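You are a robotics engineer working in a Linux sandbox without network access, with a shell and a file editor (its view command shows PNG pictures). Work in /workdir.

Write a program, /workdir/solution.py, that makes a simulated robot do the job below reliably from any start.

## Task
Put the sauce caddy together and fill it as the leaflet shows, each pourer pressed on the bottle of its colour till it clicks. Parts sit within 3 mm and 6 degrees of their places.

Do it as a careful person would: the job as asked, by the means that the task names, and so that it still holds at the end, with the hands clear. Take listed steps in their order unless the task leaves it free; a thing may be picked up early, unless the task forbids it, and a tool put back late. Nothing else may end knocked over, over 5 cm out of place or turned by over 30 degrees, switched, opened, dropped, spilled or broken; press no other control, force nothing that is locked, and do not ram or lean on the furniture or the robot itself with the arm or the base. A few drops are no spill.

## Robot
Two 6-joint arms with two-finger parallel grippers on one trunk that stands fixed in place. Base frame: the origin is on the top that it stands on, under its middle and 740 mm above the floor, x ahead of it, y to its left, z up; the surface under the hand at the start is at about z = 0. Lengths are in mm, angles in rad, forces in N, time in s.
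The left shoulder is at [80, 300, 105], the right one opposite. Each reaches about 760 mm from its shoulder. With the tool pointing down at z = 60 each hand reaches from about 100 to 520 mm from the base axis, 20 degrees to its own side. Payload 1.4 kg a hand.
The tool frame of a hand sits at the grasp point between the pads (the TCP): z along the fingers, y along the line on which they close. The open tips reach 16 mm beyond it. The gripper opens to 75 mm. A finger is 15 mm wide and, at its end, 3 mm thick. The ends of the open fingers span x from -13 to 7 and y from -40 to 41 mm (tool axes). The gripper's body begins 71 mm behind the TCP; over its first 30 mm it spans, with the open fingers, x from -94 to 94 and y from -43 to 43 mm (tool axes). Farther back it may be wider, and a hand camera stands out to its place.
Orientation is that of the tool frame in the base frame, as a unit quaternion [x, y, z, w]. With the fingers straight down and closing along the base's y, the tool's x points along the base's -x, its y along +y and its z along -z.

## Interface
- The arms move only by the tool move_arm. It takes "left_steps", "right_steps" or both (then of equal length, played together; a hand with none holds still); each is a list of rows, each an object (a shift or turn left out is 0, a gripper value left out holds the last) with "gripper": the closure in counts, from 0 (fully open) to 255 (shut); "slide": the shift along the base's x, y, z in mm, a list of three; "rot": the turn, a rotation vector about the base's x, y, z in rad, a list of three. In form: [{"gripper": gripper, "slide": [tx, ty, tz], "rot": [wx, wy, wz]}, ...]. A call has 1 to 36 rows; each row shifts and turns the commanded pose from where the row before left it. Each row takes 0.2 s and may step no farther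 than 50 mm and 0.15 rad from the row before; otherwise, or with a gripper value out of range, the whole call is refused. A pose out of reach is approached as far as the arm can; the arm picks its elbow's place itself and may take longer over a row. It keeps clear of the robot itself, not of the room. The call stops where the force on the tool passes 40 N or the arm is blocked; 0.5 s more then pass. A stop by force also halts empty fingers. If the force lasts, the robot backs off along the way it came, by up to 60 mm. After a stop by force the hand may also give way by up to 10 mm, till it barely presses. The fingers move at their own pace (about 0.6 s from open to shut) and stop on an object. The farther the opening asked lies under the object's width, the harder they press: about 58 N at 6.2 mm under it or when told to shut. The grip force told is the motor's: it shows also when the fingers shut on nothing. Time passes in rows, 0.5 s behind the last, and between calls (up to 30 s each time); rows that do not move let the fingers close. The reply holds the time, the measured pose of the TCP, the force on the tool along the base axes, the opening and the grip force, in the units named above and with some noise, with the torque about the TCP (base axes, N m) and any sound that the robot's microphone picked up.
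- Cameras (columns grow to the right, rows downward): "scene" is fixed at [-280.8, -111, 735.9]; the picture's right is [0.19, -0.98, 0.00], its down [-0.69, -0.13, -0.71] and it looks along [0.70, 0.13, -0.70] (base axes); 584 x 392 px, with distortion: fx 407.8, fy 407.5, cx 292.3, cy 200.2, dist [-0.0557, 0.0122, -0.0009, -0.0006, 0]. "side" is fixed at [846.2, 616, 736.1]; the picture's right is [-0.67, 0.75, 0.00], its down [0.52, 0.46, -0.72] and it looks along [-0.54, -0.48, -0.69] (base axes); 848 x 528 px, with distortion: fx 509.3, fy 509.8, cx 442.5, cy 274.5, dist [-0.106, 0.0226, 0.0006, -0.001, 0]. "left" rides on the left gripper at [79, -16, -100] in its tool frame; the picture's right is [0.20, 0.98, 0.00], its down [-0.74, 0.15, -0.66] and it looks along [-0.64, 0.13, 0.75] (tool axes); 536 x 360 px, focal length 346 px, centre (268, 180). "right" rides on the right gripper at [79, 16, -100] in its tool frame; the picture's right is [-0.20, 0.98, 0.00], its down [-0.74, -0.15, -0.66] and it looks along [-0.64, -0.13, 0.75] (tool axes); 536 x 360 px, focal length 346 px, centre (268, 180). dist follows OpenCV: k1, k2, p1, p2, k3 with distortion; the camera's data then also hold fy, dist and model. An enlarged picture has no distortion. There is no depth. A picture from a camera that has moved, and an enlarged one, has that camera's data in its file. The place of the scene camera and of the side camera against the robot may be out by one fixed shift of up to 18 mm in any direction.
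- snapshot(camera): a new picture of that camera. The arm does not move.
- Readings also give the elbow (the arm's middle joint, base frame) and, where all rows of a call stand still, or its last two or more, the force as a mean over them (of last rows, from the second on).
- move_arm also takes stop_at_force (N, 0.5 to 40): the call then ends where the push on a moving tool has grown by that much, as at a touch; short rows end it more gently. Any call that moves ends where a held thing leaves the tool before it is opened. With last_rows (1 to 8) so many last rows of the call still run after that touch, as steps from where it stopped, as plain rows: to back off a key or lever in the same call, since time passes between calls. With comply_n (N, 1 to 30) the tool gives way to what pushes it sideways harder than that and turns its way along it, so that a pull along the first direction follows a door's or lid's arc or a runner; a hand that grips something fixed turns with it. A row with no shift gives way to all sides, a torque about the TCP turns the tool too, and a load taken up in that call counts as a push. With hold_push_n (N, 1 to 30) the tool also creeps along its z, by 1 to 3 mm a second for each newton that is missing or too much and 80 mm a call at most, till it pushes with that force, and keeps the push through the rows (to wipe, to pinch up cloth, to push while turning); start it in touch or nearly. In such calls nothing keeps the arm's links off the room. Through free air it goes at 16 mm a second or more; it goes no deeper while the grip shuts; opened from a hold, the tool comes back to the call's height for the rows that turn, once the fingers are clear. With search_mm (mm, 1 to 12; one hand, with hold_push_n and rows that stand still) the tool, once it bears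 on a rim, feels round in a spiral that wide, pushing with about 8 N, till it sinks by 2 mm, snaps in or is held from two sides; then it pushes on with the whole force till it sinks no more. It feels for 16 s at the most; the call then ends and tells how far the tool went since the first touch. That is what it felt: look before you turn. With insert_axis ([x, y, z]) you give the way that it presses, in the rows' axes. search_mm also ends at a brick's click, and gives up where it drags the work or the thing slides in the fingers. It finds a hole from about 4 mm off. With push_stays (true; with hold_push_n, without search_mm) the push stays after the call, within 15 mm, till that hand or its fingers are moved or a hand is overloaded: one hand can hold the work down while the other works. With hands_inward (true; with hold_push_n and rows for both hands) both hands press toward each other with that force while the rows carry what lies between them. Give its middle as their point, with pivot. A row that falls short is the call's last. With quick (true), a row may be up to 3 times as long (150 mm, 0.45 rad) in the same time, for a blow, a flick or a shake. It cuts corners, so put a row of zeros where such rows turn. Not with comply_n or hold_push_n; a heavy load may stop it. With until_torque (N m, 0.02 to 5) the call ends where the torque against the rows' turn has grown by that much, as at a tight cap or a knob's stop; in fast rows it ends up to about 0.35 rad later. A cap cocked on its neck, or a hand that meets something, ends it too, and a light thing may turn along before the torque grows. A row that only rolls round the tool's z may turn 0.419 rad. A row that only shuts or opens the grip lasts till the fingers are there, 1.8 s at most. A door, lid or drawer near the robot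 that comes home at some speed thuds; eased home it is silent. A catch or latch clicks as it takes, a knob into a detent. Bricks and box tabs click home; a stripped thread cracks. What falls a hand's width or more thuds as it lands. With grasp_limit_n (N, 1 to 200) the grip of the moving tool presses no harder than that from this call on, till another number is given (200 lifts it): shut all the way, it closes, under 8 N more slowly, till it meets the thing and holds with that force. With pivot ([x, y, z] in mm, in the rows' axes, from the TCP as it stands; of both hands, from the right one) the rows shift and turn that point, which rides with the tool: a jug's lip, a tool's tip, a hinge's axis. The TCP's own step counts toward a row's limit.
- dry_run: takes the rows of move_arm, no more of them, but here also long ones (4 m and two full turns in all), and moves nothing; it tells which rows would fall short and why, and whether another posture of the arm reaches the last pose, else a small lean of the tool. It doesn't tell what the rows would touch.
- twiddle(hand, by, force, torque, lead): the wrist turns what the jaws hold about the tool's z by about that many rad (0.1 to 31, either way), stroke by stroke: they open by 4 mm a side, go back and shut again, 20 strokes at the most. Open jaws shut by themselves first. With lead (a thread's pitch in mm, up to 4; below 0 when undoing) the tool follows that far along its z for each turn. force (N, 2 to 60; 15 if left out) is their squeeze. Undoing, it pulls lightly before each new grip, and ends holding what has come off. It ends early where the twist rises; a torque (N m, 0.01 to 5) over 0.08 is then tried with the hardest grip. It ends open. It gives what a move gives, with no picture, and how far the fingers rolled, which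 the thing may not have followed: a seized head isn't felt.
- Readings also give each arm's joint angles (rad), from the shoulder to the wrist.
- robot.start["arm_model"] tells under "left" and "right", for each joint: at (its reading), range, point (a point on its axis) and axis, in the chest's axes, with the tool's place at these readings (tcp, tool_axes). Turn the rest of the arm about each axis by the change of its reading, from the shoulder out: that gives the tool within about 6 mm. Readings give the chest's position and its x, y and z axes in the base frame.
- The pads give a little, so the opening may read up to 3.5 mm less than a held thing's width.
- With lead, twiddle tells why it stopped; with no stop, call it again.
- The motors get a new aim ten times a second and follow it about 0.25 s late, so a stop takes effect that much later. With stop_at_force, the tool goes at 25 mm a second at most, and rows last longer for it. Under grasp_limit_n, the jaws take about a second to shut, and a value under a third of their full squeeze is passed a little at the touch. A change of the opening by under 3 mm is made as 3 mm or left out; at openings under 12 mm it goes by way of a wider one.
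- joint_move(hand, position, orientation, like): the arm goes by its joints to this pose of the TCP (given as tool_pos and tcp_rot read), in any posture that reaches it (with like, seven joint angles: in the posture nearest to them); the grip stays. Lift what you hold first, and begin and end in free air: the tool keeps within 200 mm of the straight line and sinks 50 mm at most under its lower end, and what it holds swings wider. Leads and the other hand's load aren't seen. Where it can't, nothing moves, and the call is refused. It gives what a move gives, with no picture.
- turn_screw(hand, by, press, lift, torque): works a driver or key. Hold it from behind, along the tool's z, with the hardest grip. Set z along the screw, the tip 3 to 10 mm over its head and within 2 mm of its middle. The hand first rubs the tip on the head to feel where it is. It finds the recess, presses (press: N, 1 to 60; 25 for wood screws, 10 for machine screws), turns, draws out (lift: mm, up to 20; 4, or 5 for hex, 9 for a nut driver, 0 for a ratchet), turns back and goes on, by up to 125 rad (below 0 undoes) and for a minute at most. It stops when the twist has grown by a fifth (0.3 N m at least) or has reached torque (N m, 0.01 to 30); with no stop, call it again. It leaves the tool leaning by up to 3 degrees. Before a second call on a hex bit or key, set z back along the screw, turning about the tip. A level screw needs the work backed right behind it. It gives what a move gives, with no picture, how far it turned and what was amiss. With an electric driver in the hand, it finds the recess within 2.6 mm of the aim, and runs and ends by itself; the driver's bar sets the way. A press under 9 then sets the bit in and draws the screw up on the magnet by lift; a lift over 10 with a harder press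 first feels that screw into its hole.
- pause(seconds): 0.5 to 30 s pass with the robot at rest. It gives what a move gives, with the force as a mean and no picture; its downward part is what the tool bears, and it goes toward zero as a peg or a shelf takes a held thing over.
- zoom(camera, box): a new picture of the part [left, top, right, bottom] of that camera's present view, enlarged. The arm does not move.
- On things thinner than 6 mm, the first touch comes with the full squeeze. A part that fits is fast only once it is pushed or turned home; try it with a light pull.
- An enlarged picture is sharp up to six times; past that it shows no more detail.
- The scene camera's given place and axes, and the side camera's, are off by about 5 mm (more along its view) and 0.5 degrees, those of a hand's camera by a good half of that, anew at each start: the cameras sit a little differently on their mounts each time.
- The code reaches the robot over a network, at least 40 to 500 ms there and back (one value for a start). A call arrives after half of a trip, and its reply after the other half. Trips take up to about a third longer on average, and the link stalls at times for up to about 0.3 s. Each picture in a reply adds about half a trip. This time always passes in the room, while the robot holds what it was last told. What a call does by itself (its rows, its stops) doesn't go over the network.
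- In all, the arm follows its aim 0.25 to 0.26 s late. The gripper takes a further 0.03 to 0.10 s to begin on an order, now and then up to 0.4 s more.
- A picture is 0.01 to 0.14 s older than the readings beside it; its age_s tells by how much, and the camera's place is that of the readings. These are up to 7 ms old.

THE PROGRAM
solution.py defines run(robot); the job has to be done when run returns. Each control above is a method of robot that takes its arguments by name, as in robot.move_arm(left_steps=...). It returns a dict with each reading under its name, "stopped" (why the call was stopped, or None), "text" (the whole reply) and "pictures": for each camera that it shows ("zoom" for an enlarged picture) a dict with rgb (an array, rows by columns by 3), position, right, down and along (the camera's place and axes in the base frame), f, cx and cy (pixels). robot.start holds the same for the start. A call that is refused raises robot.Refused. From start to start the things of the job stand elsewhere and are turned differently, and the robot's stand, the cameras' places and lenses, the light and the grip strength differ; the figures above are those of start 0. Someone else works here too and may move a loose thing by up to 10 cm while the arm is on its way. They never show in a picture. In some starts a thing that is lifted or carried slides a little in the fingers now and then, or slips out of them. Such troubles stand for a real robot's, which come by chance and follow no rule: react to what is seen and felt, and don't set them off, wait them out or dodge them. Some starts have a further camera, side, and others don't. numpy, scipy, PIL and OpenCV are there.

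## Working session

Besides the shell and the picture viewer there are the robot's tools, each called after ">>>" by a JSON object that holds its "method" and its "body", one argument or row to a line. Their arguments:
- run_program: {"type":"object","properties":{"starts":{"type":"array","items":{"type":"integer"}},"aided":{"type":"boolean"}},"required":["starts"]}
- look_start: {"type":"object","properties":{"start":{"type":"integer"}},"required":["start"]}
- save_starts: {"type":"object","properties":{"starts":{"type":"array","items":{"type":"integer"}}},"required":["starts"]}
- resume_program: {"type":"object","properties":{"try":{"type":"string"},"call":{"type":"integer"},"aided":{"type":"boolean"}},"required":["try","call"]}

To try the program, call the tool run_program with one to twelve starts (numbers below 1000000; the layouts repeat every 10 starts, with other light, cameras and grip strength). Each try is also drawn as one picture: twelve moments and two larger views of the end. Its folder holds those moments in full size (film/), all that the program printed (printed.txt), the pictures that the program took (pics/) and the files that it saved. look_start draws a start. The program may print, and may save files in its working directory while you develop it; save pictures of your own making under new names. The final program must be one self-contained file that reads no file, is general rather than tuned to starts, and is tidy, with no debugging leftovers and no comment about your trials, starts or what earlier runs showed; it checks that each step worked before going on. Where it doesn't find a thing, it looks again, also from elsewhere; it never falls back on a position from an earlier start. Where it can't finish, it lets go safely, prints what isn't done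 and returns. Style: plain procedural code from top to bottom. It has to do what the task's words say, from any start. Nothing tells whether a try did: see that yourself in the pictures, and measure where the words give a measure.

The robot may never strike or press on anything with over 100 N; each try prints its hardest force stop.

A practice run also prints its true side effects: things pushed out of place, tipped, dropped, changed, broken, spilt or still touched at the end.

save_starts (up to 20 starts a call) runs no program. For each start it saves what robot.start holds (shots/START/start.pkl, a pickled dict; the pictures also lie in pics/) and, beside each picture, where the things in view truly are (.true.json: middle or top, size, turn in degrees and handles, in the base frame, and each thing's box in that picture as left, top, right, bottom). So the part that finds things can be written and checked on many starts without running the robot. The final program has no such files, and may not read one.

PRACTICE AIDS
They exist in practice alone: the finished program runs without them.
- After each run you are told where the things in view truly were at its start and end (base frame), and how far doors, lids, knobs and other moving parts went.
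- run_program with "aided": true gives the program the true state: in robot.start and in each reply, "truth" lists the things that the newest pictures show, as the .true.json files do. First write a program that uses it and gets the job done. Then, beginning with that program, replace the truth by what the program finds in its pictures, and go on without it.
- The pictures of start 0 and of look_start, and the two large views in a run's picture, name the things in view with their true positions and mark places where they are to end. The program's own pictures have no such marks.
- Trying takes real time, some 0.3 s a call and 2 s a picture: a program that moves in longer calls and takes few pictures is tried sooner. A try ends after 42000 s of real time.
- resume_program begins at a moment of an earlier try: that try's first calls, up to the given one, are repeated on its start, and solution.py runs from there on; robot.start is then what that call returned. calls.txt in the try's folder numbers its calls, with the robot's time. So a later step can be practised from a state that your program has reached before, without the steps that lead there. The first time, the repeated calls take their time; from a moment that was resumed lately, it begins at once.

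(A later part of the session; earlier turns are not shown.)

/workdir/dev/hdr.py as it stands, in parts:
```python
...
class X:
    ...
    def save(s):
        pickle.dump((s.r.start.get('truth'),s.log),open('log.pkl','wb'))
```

```bash
cd /workdir; python3 - <<'EOF'
import glob,os,json
import numpy as np
from PIL import Image, ImageDraw
for s in range(200,212):
    d=f'runs/031_start{s}/pics'
    fs=sorted(glob.glob(d+'/*.png'),key=lambda f:int(os.path.basename(f).split('_')[0]))
    print(s,len(fs),[os.path.basename(f) for f in fs[-12:]])
EOF
tail -30 runs/031_start203/calls.txt; cat src/z_run.py
```

```text
200 271 ['790_zoom.png', '803_left.png', '804_zoom.png', '805_zoom.png', '807_zoom.png', '808_zoom.png', '810_right.png', '812_right.png', '814_right.png', '817_left.png', '819_left.png', '821_left.png']
201 225 ['884_zoom.png', '888_right.png', '889_zoom.png', '897_right.png', '898_zoom.png', '900_zoom.png', '902_right.png', '904_right.png', '906_right.png', '909_left.png', '911_left.png', '913_left.png']
202 256 ['761_zoom.png', '768_left.png', '769_zoom.png', '770_zoom.png', '772_zoom.png', '773_zoom.png', '775_right.png', '777_right.png', '779_right.png', '782_left.png', '784_left.png', '786_left.png']
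203 407 ['1299_zoom.png', '1306_right.png', '1307_zoom.png', '1308_zoom.png', '1310_zoom.png', '1311_zoom.png', '1313_right.png', '1315_right.png', '1317_right.png', '1320_left.png', '1322_left.png', '1324_left.png']
204 311 ['1006_zoom.png', '1015_left.png', '1016_zoom.png', '1017_zoom.png', '1019_zoom.png', '1020_zoom.png', '1022_right.png', '1024_right.png', '1026_right.png', '1030_left.png', '1032_left.png', '1034_left.png']
205 280 ['932_zoom.png', '948_right.png', '949_zoom.png', '950_zoom.png', '952_zoom.png', '953_zoom.png', '955_right.png', '957_right.png', '959_right.png', '962_left.png', '964_left.png', '966_left.png']
206 216 ['708_zoom.png', '715_left.png', '716_zoom.png', '717_zoom.png', '719_zoom.png', '720_zoom.png', '722_right.png', '724_right.png', '726_right.png', '729_left.png', '731_left.png', '733_left.png']
207 355 ['1206_zoom.png', '1215_right.png', '1216_zoom.png', '1224_right.png', '1225_zoom.png', '1227_zoom.png', '1230_right.png', '1232_right.png', '1234_right.png', '1237_left.png', '1239_left.png', '1241_left.png']
208 237 ['684_zoom.png', '689_left.png', '690_zoom.png', '691_zoom.png', '693_zoom.png', '694_zoom.png', '696_right.png', '698_right.png', '700_right.png', '703_left.png', '706_left.png', '709_left.png']
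209 224 ['760_zoom.png', '768_right.png', '769_zoom.png', '770_zoom.png', '772_zoom.png', '773_zoom.png', '776_right.png', '778_right.png', '780_right.png', '783_left.png', '785_left.png', '787_left.png']
210 262 ['838_zoom.png', '846_left.png', '847_zoom.png', '848_zoom.png', '850_zoom.png', '851_zoom.png', '853_right.png', '855_right.png', '857_right.png', '860_left.png', '862_left.png', '864_left.png']
211 261 ['905_zoom.png', '912_right.png', '913_zoom.png', '914_zoom.png', '916_zoom.png', '917_zoom.png', '919_right.png', '921_right.png', '923_right.png', '926_left.png', '928_left.png', '930_left.png']
1241 1302.7 s move_arm
1242 1302.7 s snapshot
1243 1302.8 s zoom
1244 1302.9 s zoom
1245 1303.8 s move_arm
1246 1304.6 s move_arm
1247 1305.4 s move_arm
1248 1306.3 s move_arm
1249 1307.3 s move_arm
1250 1309.1 s move_arm
1251 1309.1 s snapshot
1252 1309.2 s zoom
1253 1309.3 s zoom
1254 1316.5 s move_arm
1255 1316.6 s zoom
1256 1316.7 s zoom
1257 1320.3 s move_arm
1258 1320.3 s snapshot
1259 1322.5 s move_arm
1260 1322.6 s snapshot
1261 1326.5 s move_arm
1262 1326.7 s snapshot
1263 1330.5 s move_arm
1264 1335.7 s move_arm
1265 1335.8 s snapshot
1266 1339.8 s move_arm
1267 1339.9 s snapshot
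1268 1342.7 s move_arm
1269 1342.7 s snapshot
1270 1350.2 s move_arm
# ------------------------------------------------------------------ the job

def put_down(name):
    """Get rid of a held thing: a board into the holder, the rest onto the table, or else into the other hand."""
    carrier, places = ("holder", [IN_HOLDER[name]]) if name in BOARDS else (None, free_spots(name, 20))
    costs = [leaving_costs(name, carrier, place).min() for place in places]
    if min(costs, default=np.inf) < OUT_OF_REACH:
        deliver(name, carrier, places[np.argmin(costs)])
    else:
        hand_over(name)


def make_room(name):
    """Put the loose thing aside that is nearest to a fallen one."""
    points = apply(pose_of(name), MODELS[name]["skin"])
    gaps = {other: cdist(points, apply(pose_of(other), MODELS[other]["skin"])).min() for other in loose_things()}
    others = sorted((other for other in gaps if 0 < gaps[other] < 100), key=gaps.get)
    need(others, f"the {name} can't be taken as it lies")
    put_aside(others[0], points.mean(0) + 90 * np.c_[COMPASS, np.zeros(12)])


def advance(name):
    """Take the next step that brings a part to its place."""
    carrier, place = PLACES[name]
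    for hand in SIDE:
        held = held_by(hand)
        if held:
            fits = held in (name, carrier) and leaving_costs(held, *PLACES[held]).min() < OUT_OF_REACH
            return deliver(held, *PLACES[held]) if fits else put_down(held)
    need(not is_lost(name) and not is_lost(carrier), f"the {name} or its place was not found")
    cost = best_transfer(name, carrier, place)[0]
    if in_its_cell(name):
        if cost > 3 * DETOUR and misplacement(name) < (0.7 if cost < np.inf else 0.9):
            return None  # it is near enough not to risk an awkward grasp
    elif cost > DETOUR:
        free_cost, hand, take, leave = best_transfer(name, carrier, place, loose_things())
        if free_cost + DETOUR < cost:
            ways, opening = np.stack([take, leave]), MODELS[name]["grip"] + SPARE_TO_TAKE
            others = blockers(hand, ways, opening, [other for other in loose_things() if other != name])
            if others and free_cost + DETOUR * len(others) < cost:
                aside_cost, spot = best_stopover(others[0], hand_points(hand, ways, opening))
                if aside_cost < np.inf:
                    return transfer(others[0], None, spot)
        if name not in BOARDS:
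            relay_cost, spot = best_stopover(name)
            if relay_cost + DETOUR / 2 < min(cost, OUT_OF_REACH):
                return transfer(name, None, spot)
        if has_fallen(name):
            hold_cost, hand, tool = best_hold(name)
            say('plan hold', name, hand, 'cost %.1f instead of %.1f' % (hold_cost, cost))
            if hold_cost + DETOUR < cost:
                pick_up(name, hand, tool, clear_height(rests_on[name]) + 10)
                return hand_over(name)
            if cost == np.inf:
                return make_room(name)
    if cost == np.inf:
        rig["doubtful"].add(name)
        arrange()
    return transfer(name, carrier, place)


def still_there(name, pictures):
    """Check a thing, and if it seems to be gone, again from near by."""
    verdict = check(name, pictures)
    if verdict or verdict is None and name not in rig["doubtful"]:
        return True
    views = close_ups([name])
    for hand in sorted(SIDE, key=lambda hand: -SIDE[hand] * pose_of(name)[1, 3]):
        views += filter(None, [closer_view(hand, name)])
        if check(name, views):
            return True
    pictures += views
    return False


def recover():
    """Find out how things stand after a setback."""
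    for hand in SIDE:
        raised = shift(0, 0, 50) @ pose_of(hand)
        if raised[2, 3] < 220 and solve(hand, raised)[1] > 1:
            slide_to(hand, raised)
    for hand in SIDE:
        park(hand)
    pictures = tiles() + [take_picture(hand) for hand in SIDE]
    for name in MODELS:
        if name != "leaflet" and not is_lost(name) and (rests_on[name] is None or name in rig["doubtful"]):
            if not still_there(name, pictures) and rests_on[name] not in SIDE and name not in rig["clicked"]:
                lose(name)
    rig["doubtful"].clear()
    rig["unknown"] = [over_the_table(160 if is_lost("handle board") else 100)]
    find_all(["caddy", "holder"] + BOARDS + SMALL, pictures, 4)
    rig["unknown"] = []


def keep_trying(amiss, step):
    """Repeat a step till little is amiss, and look again after each setback."""
    trouble, shaken = "it did not come right", False
    for attempt in range(16):
        try:
            if shaken:
                recover()
            shaken = False
            if amiss() < (0.5 if attempt < 3 else 0.6 if attempt < 6 else 0.9):
                return
            step()
        except Setback as setback:
            say('SETBACK', setback)
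            trouble, shaken = str(setback), True
    need(not shaken and amiss() < 0.9, trouble)


def slide_over(name, goal):
    keep_trying(lambda: length(between(pose_of(name), goal) * (1, 1, 0, 0, 0, 100)) / 20, lambda: drag(name, goal))


def arrange():
    """Slide the caddy and the holder to where the rest of the job is in reach, if they are not there."""
    holder_pose = choose_holder_pose()
    slide_over("caddy", choose_caddy_pose(holder_pose))
    slide_over("holder", holder_pose)


def fit(name):
    """Bring a part to its place. One that only stands off the middle of its cell does not hold up the rest."""
    try:
        keep_trying(lambda: misplacement(name), lambda: advance(name))
    except Setback:
        if not in_its_cell(name):
            raise


def inspect():
    """Look at the filled caddy from several sides, and search for the parts that are not seen in it.

    The dividers are hidden by now; they can't come out from under the handle board.
    """
    for hand in SIDE:
        park(hand)
    pictures = close_ups(["caddy", *PLACES])
    points = np.vstack([apply(pose_of(name), MODELS[name]["skin"][::3]) for name in PLACES])
    for hand in 3 * ["right"] + 3 * ["left"]:
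        pictures += filter(None, [view_of(hand, points, 200, 380, 30, pictures)])
    for name in ["caddy", "handle board", *BOTTLES, *POURERS, *POTS]:
        unsettle(name, 0.5)
        if check(name, pictures) is False:
            rig["doubtful"].add(name)
        elif upside_down(name, pictures):
            lose(name)
    if rig["doubtful"] or any(map(is_lost, POTS)):
        recover()


def assemble():
    for hand in SIDE:
        draw_back(hand)
    try:
        survey()
    except Setback:
        say('SETBACK', 'in the survey')
        survey()
    holder_home = pose_of("holder")
    with suppress(Setback):
        arrange()
    for name in PLACES:
        fit(name)
        if name in POURERS:
            fit(PLACES[name][0])
        if name == BOARDS[-1] and far_from(pose_of("holder"), holder_home):
            with suppress(Setback):
                slide_over("holder", holder_home)
    for share in (0.6, 0.6, 0.7, 0.7, 0.9):
        with suppress(Setback):
            inspect()
        say('INSPECT', unfinished(share), np.array([3 * misplacement(name) for name in PLACES]))
        if not unfinished(share):
            break
        for name in unfinished(share):
            fit(name)


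def withdraw(hand):
    """Set down what a hand may still hold, and park it."""
    with suppress(Setback):
        if held_by(hand):
            put_down(held_by(hand))
    with suppress(Setback):
        held = held_by(hand)
        if held:
            slide_to(hand, shift(0, 0, -pose_of(held)[2, 3] - 10) @ pose_of(hand), 5, stop_at_force=6)
            put(held, None, pose_of(held), on_table(5))
            let_go(held, hand, arms[hand]["opening"])
    with suppress(Setback):
        park(hand)


def run(robot):
    begin(robot)
    try:
        assemble()
    except Setback as trouble:
        print("Gave up:", trouble)
    for hand in sorted(SIDE, key=lambda hand: not held_by(hand)):
        withdraw(hand)
    print("Not done: " + ", ".join(unfinished()) if unfinished() else "The caddy is put together and filled.")
```

```bash
cd /workdir; python3 - <<'EOF'
import glob,os,json
import numpy as np
from PIL import Image, ImageDraw
for k,grp in enumerate([range(200,206),range(206,212)]):
    W=Image.new('RGB',(536*3,300*6//1),(0,0,0))
    W=Image.new('RGB',(450*4,302*3),(0,0,0))
    for i,s in enumerate(grp):
        d=f'runs/031_start{s}/pics'
        fs=sorted(glob.glob(d+'/*.png'),key=lambda f:int(os.path.basename(f).split('_')[0]))
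        for j,f in enumerate([fs[-5],fs[-1]]):
            im=Image.open(f).convert('RGB').resize((450,302))
            ImageDraw.Draw(im).text((4,4),f'{s} {os.path.basename(f)}',fill=(255,255,0))
            W.paste(im,(450*((i%2)*2+j),302*(i//2)))
    W.save(f'/tmp/end031_{k}.png')
EOF
```

```text
(no output)
```

View /tmp/end031_0.png

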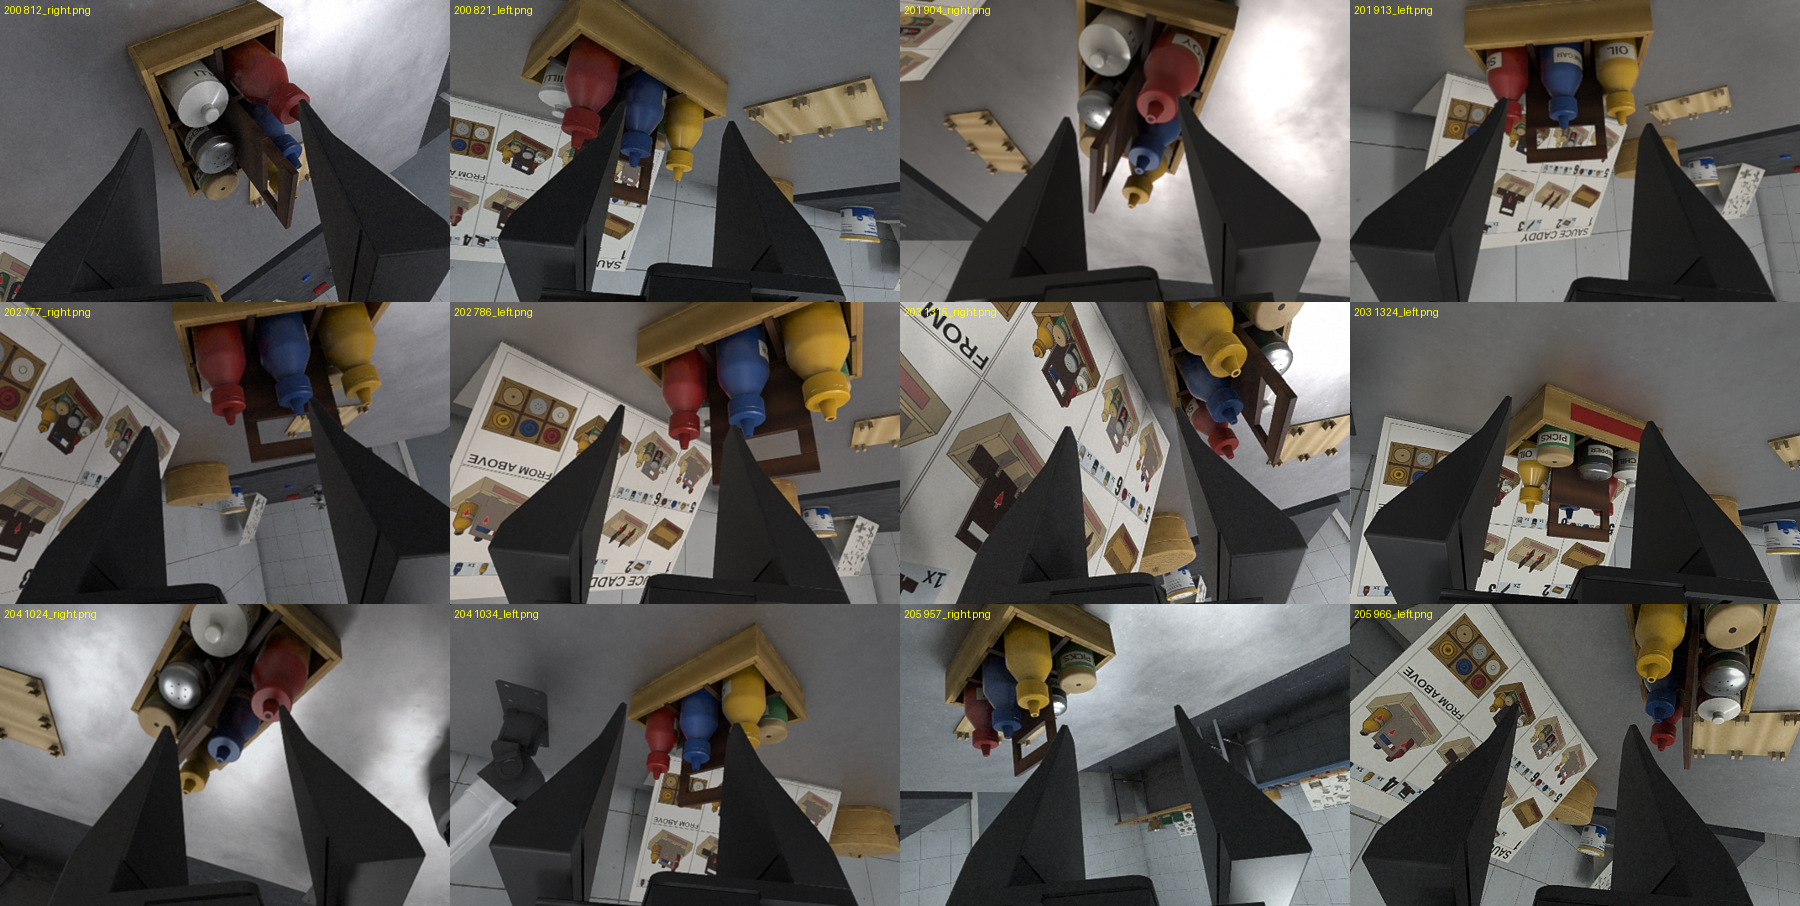

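View /tmp/end031_1.png

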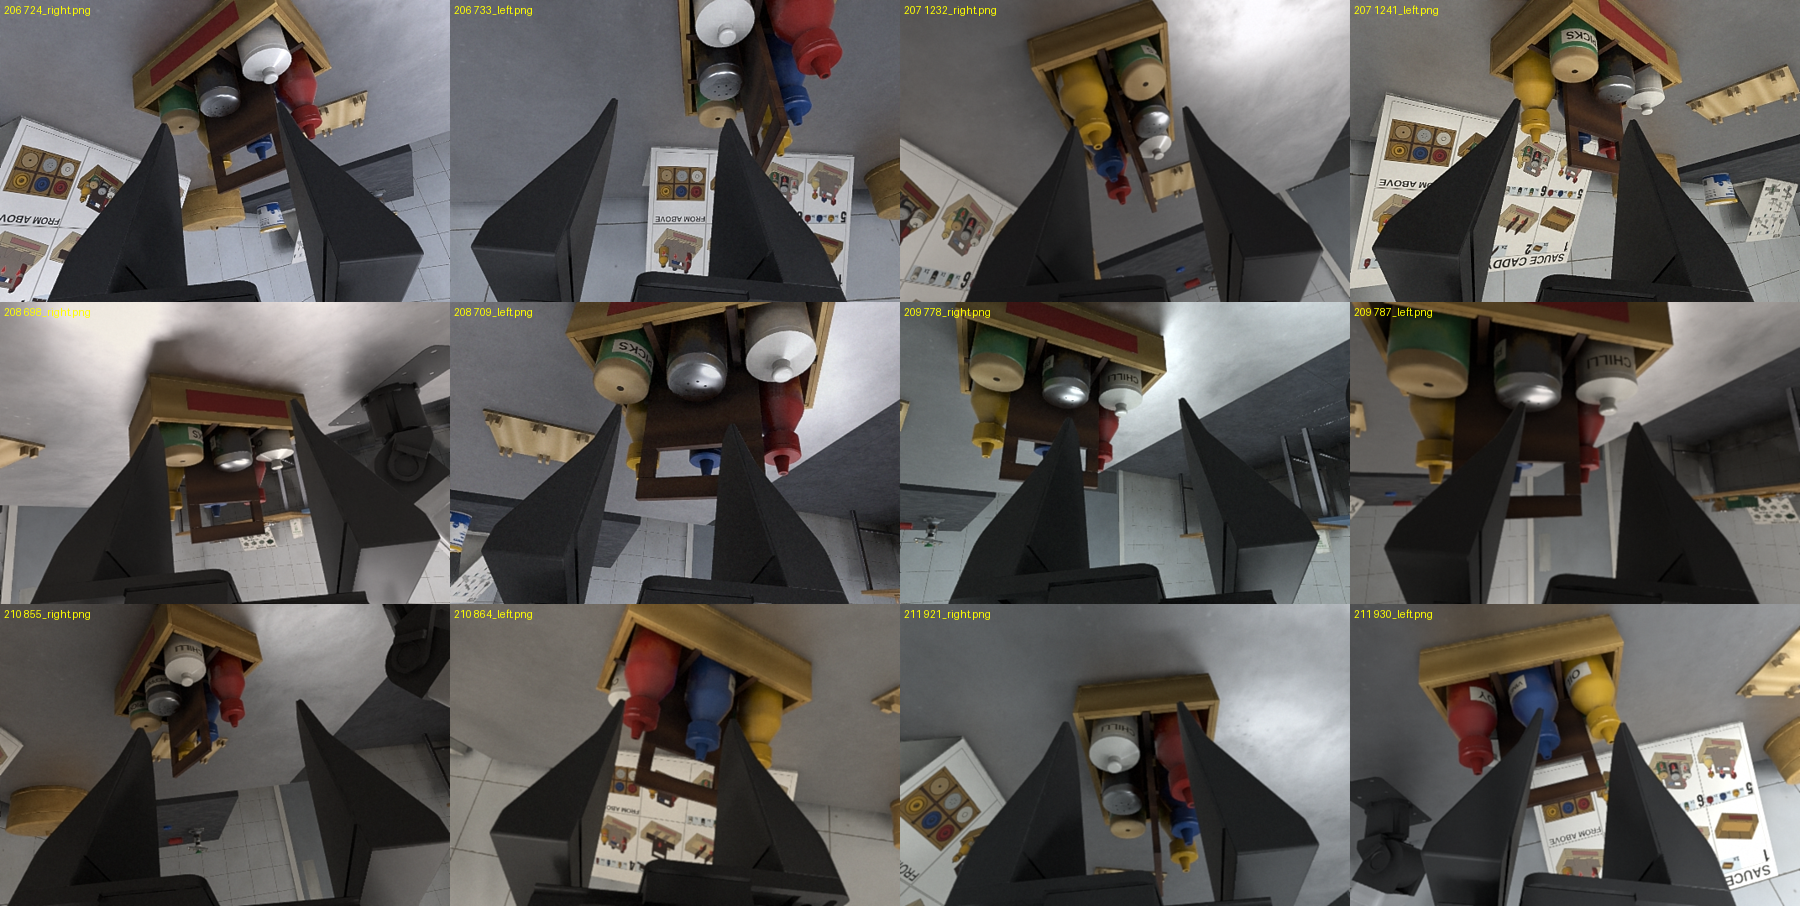

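```bash
cd /workdir; python3 - <<'EOF'
import glob,os,json
import numpy as np
from PIL import Image, ImageDraw
W=Image.new('RGB',(450*4,302*3),(0,0,0))
for i,s in enumerate([201,202,203]):
    d=f'runs/031_start{s}/pics'
    fs=sorted(glob.glob(d+'/*.png'),key=lambda f:int(os.path.basename(f).split('_')[0]))
    for j,f in enumerate([fs[-8],fs[-7],fs[-6],fs[-3]]):
        im=Image.open(f).convert('RGB').resize((450,302))
        ImageDraw.Draw(im).text((4,4),f'{s} {os.path.basename(f)}',fill=(255,255,0))
        W.paste(im,(450*j,302*i))
W.save('/tmp/end031_2.png')
for s in range(200,212):
    L=[l.split() for l in open(f'runs/031_start{s}/calls.txt')]
    out=[];i=0
    while i<len(L):
        if L[i][3]=='zoom':
            j=i
            while j<len(L) and L[j][3]=='zoom': j+=1
            if j-i>=5: out.append(f'#{L[i][0]}@{L[i][1]}s x{j-i}')
            i=j
        else: i+=1
    from collections import Counter
    print(s,out,dict(Counter(l[3] for l in L)))
EOF
grep -n "def tiles" -A14 solution.py; grep -n "need(\|raise Setback" solution.py | cut -c1-190
```

```text
200 ['#5@9.3s x10', '#53@95.8s x12'] {'move_arm': 508, 'zoom': 150, 'snapshot': 117}
201 ['#5@10.1s x9', '#52@112.7s x11', '#734@1022.6s x11'] {'move_arm': 638, 'zoom': 104, 'snapshot': 117}
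202 ['#5@10.5s x10', '#53@124.1s x12', '#622@933.9s x12', '#646@960.1s x12'] {'move_arm': 484, 'zoom': 156, 'snapshot': 96}
203 ['#5@9.6s x10', '#53@105.6s x12'] {'move_arm': 867, 'zoom': 219, 'snapshot': 184}
204 ['#5@9.6s x10', '#53@106.8s x12'] {'move_arm': 677, 'zoom': 172, 'snapshot': 135}
205 ['#5@10.7s x10', '#53@120.1s x12'] {'move_arm': 636, 'zoom': 152, 'snapshot': 124}
206 ['#5@9.9s x10', '#53@109.4s x12'] {'move_arm': 475, 'zoom': 122, 'snapshot': 90}
207 ['#5@10.2s x19', '#29@44.9s x13', '#81@146.4s x12'] {'move_arm': 835, 'zoom': 181, 'snapshot': 170}
208 ['#5@10.3s x10', '#53@116.5s x12', '#538@829.0s x12'] {'move_arm': 427, 'zoom': 136, 'snapshot': 97}
209 ['#5@9.9s x14', '#57@106.4s x11'] {'move_arm': 518, 'zoom': 128, 'snapshot': 92}
210 ['#5@9.4s x10', '#53@107.4s x12', '#465@622.2s x12'] {'move_arm': 559, 'zoom': 151, 'snapshot': 107}
211 ['#5@9.6s x10', '#53@106.0s x10'] {'move_arm': 624, 'zoom': 142, 'snapshot': 115}
1565:def tiles():
1566-    pictures = [take_picture(camera, middle, 190) for camera in rig["fixed"] for middle in TILES]
1567-    return [picture for picture in pictures if picture]
1568-
1569-
1570-def further_view(hand, pictures, near=None, radius=None):
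1571-    """A hand's picture of what the pictures show least of: of the whole table, or within a radius of a pose."""
1572-    spots = TABLE[::23 if near is None else 5] + (0, 0, 20)
1573-    reach = length(spots[:, :2] - (60, 300 * SIDE[hand]))
1574-    spots = spots[(reach < 620) & (abs(spots[:, 1] - 50) < 370) & (spots[:, 0] > -100) if near is None
1575-                  else length(spots[:, :2] - near[:2, 3]) < radius]
1576-    spots = spots[np.min([distance(spots, solid) for solid in STAND + solids_of(rests_on)], 0) > 13]
1577-    if not len(spots):
1578-        return None
1579-    looks = sum(in_sight(picture, spots) * (1.0 if picture["camera"] in SIDE else 0.4) for picture in pictures)
623:def need(condition, trouble):
625:        raise Setback(trouble)
632:        raise Setback(f"{control} was refused: {refusal}") from refusal
1256:            raise Setback(f"the {held} slipped out")
1480:        need(any(travel(hand, PARKED[hand]) for _ in range(4)), f"the {hand} arm found no way back")
1635:    need(sum(share is not None and share < FITS for share in shares) < 2, "the cameras disagree")
1646:        need(find_leaflet(tiles() + [take_picture(hand) for hand in SIDE]), "the leaflet was not found")
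1648:    need(not missing, "not found: " + ", ".join(missing))
1654:    need(not missing, "not found: " + ", ".join(missing))
2066:    need(travel(hand, solve(hand, backed_off(name, carrier, pose_of(name) @ grasp))[0]), f"no way to the {name}")
2069:    need(look(hand, names, name in BOARDS or carrier in SIDE), f"the {name} is not where it was")
2082:        raise Setback(f"the fingers missed the {name}")
2102:    need(slide_to(hand, shift(0, 0, height) @ pose_of(hand), 6), f"the {name} did not come up")
2109:    need(cost < np.inf, f"the {name} can't be set down as it is held")
2110:    need(travel(giver, solve(giver, pose @ hold)[0]), f"no way for the {name}")
2139:        need(look(hand, names, carrier is not None), f"the {name} or its place is not where it was")
2142:        need(slide_to(hand, tool_over(name, carrier, place, height, aside), 5), f"the {name} met something")
2145:            raise Setback(f"the {name} can't be held over its place")
2167:    need(travel(hand, solve(hand, tool_over(name, carrier, place, clear + 14, outwards))[0]), f"no way for the {name}")
2179:    raise Setback(f"the {name} does not go in")
2211:    need(look(hand, keys_of(name)[::-1] + carried_by(name), carrier is not None), f"the {name} did not stay")
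2225:        raise Setback(f"the {name} did not click")
2242:    need(costs.min() < np.inf, f"the {name} can't be set down as it is held")
2255:    need(cost < np.inf, f"the {name} is out of reach")
2266:    need(spot is not None, f"no room for the {name}")
2279:    need(cost < np.inf, f"the {name} can't be moved")
2288:    need(look(hand, [name], True) and arrived, f"the {name} did not follow")
2308:    need(others, f"the {name} can't be taken as it lies")
2320:    need(not is_lost(name) and not is_lost(carrier), f"the {name} or its place was not found")
2397:    need(not shaken and amiss() < 0.9, trouble)
```

View /tmp/end031_2.png

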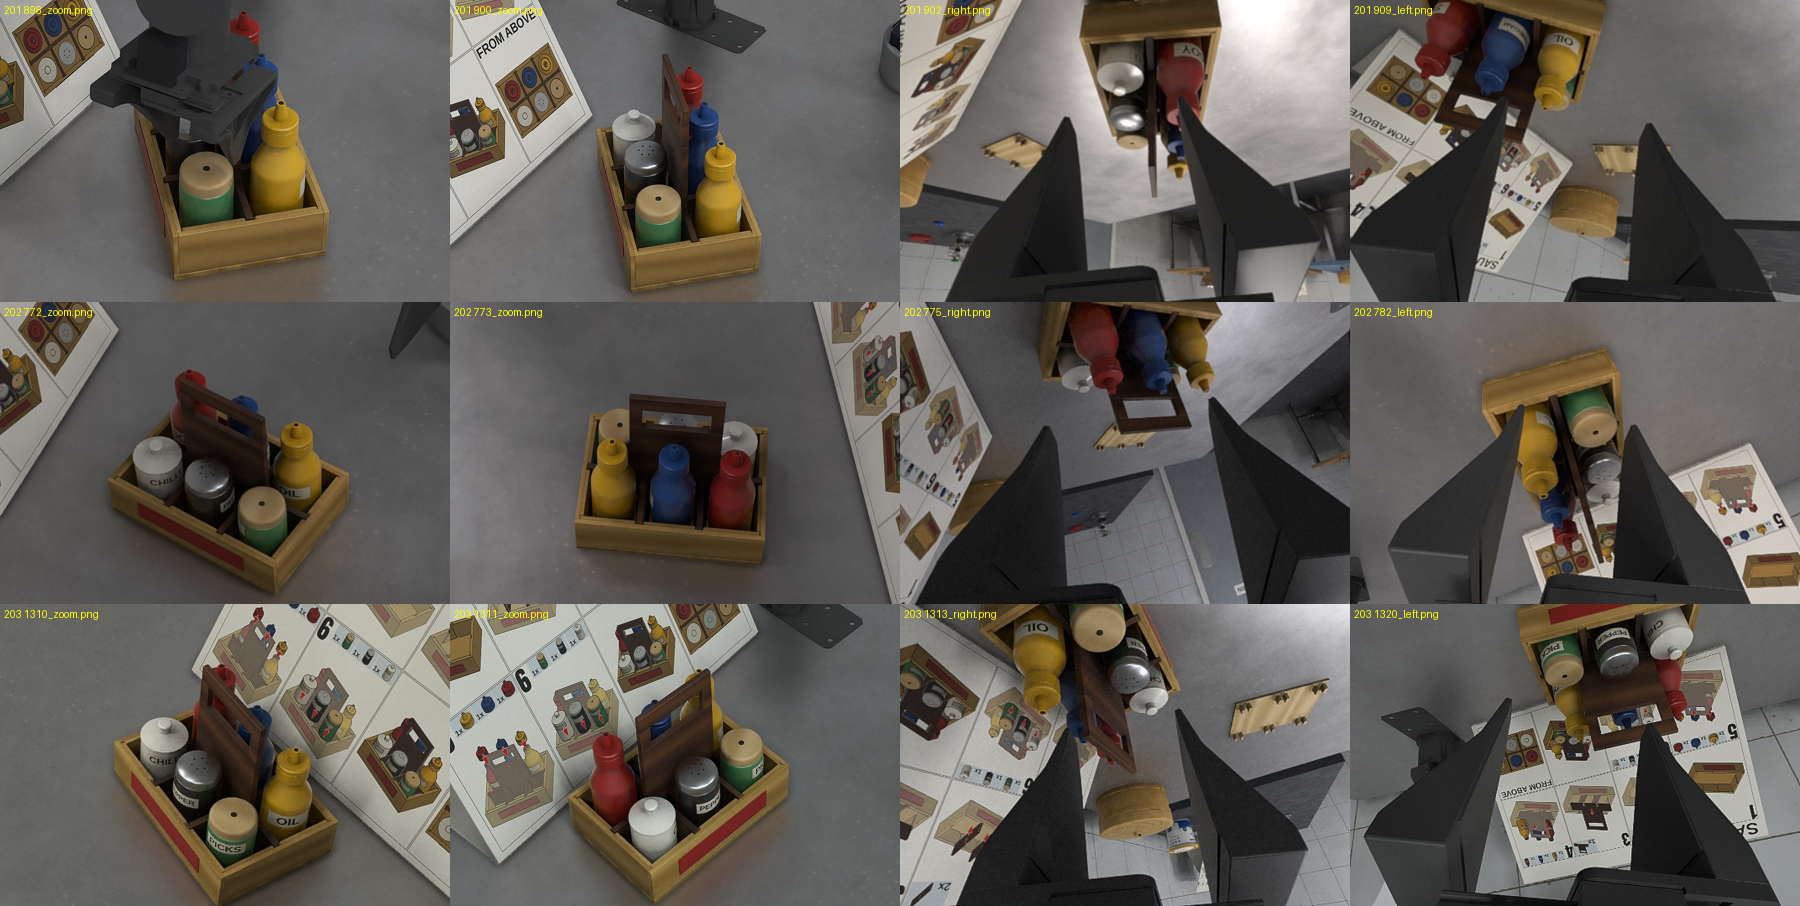

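```bash
cd /workdir; python3 - <<'EOF'
import glob,os,json
import numpy as np
from PIL import Image, ImageDraw
for s,c in [(201,734),(202,622),(202,646),(208,538),(210,465)]:
    L=[l.split() for l in open(f'runs/031_start{s}/calls.txt')]
    print(s,' '.join(f'{l[0]}:{l[1]}{l[3][0]}' for l in L[c-32:c+1]))
    d=f'runs/031_start{s}/pics'
    fs=sorted(glob.glob(d+'/*.png'),key=lambda f:int(os.path.basename(f).split('_')[0]))
    # picture index: n-th picture call
    pic_calls=[int(l[0]) for l in L if l[3] in('zoom','snapshot')]
    fs=[f for f in fs if not os.path.basename(f).startswith('000')]
    assert len(fs)==len(pic_calls),(len(fs),len(pic_calls))
    k=pic_calls.index(c)
    sel=list(range(k-8,k+24))
    W=Image.new('RGB',(300*6,200*5),(0,0,0))
    for i,q in enumerate(sel[:30]):
        if q>=len(fs): break
        im=Image.open(fs[q]).convert('RGB').resize((300,200))
        ImageDraw.Draw(im).text((4,4),f'{s} #{pic_calls[q]} {L[pic_calls[q]-1][1]}s {os.path.basename(fs[q])}',fill=(255,255,0))
        W.paste(im,(300*(i%6),200*(i//6)))
    W.save(f'/tmp/sb_{s}_{c}.png')
EOF
```

```text
201 703:975.0m 704:975.2s 705:976.3m 706:978.8m 707:979.7m 708:980.6m 709:981.5m 710:983.7m 711:984.8m 712:987.9m 713:988.0s 714:989.3m 715:990.2m 716:991.5m 717:992.6m 718:994.5m 719:994.6s 720:999.4m 721:1000.5m 722:1004.2m 723:1004.4s 724:1005.4m 725:1007.9m 726:1008.8m 727:1009.7m 728:1011.7m 729:1012.8m 730:1016.1m 731:1017.2m 732:1019.1m 733:1022.4m 734:1022.6z 735:1022.9z
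202 591:886.8s 592:887.4z 593:887.9z 594:889.3m 595:890.4m 596:891.5m 597:892.6m 598:893.9m 599:896.0m 600:896.3s 601:896.9z 602:897.4z 603:899.7m 604:903.5m 605:903.9s 606:905.2m 607:907.9m 608:909.6m 609:910.9m 610:919.6m 611:922.1m 612:922.5s 613:923.0z 614:923.6z 615:926.0m 616:927.2m 617:928.2m 618:929.3m 619:930.4m 620:931.5m 621:933.6m 622:933.9z 623:934.5z
202 615:926.0m 616:927.2m 617:928.2m 618:929.3m 619:930.4m 620:931.5m 621:933.6m 622:933.9z 623:934.5z 624:935.0z 625:935.5z 626:936.1z 627:936.6z 628:937.2z 629:937.7z 630:938.3z 631:938.8z 632:939.4z 633:939.9z 634:940.5s 635:941.0s 636:945.9m 637:946.2s 638:946.8z 639:947.3z 640:954.4m 641:955.4m 642:956.5m 643:957.6m 644:958.7m 645:959.7m 646:960.1z 647:960.6z
208 507:782.1m 508:783.3m 509:784.4m 510:785.4m 511:788.0m 512:789.0m 513:789.3s 514:789.7z 515:790.2z 516:791.5m 517:792.5m 518:793.5m 519:794.6m 520:795.6m 521:796.8m 522:798.8m 523:799.2s 524:799.6z 525:800.1z 526:802.0m 527:805.8m 528:806.1s 529:807.3m 530:809.9m 531:810.9m 532:813.0m 533:814.2m 534:818.4m 535:819.9m 536:821.9m 537:828.7m 538:829.0z 539:829.5z
210 434:583.8m 435:585.1m 436:586.3m 437:587.6m 438:588.8m 439:591.0m 440:591.9m 441:592.0s 442:592.2z 443:592.4z 444:593.6m 445:594.7m 446:595.5m 447:596.4m 448:597.2m 449:598.0m 450:598.9m 451:599.9m 452:601.8m 453:601.9s 454:602.1z 455:602.3z 456:604.2m 457:609.3m 458:609.4s 459:610.4m 460:613.3m 461:614.1m 462:616.0m 463:617.6m 464:622.0m 465:622.2z 466:622.4z
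```

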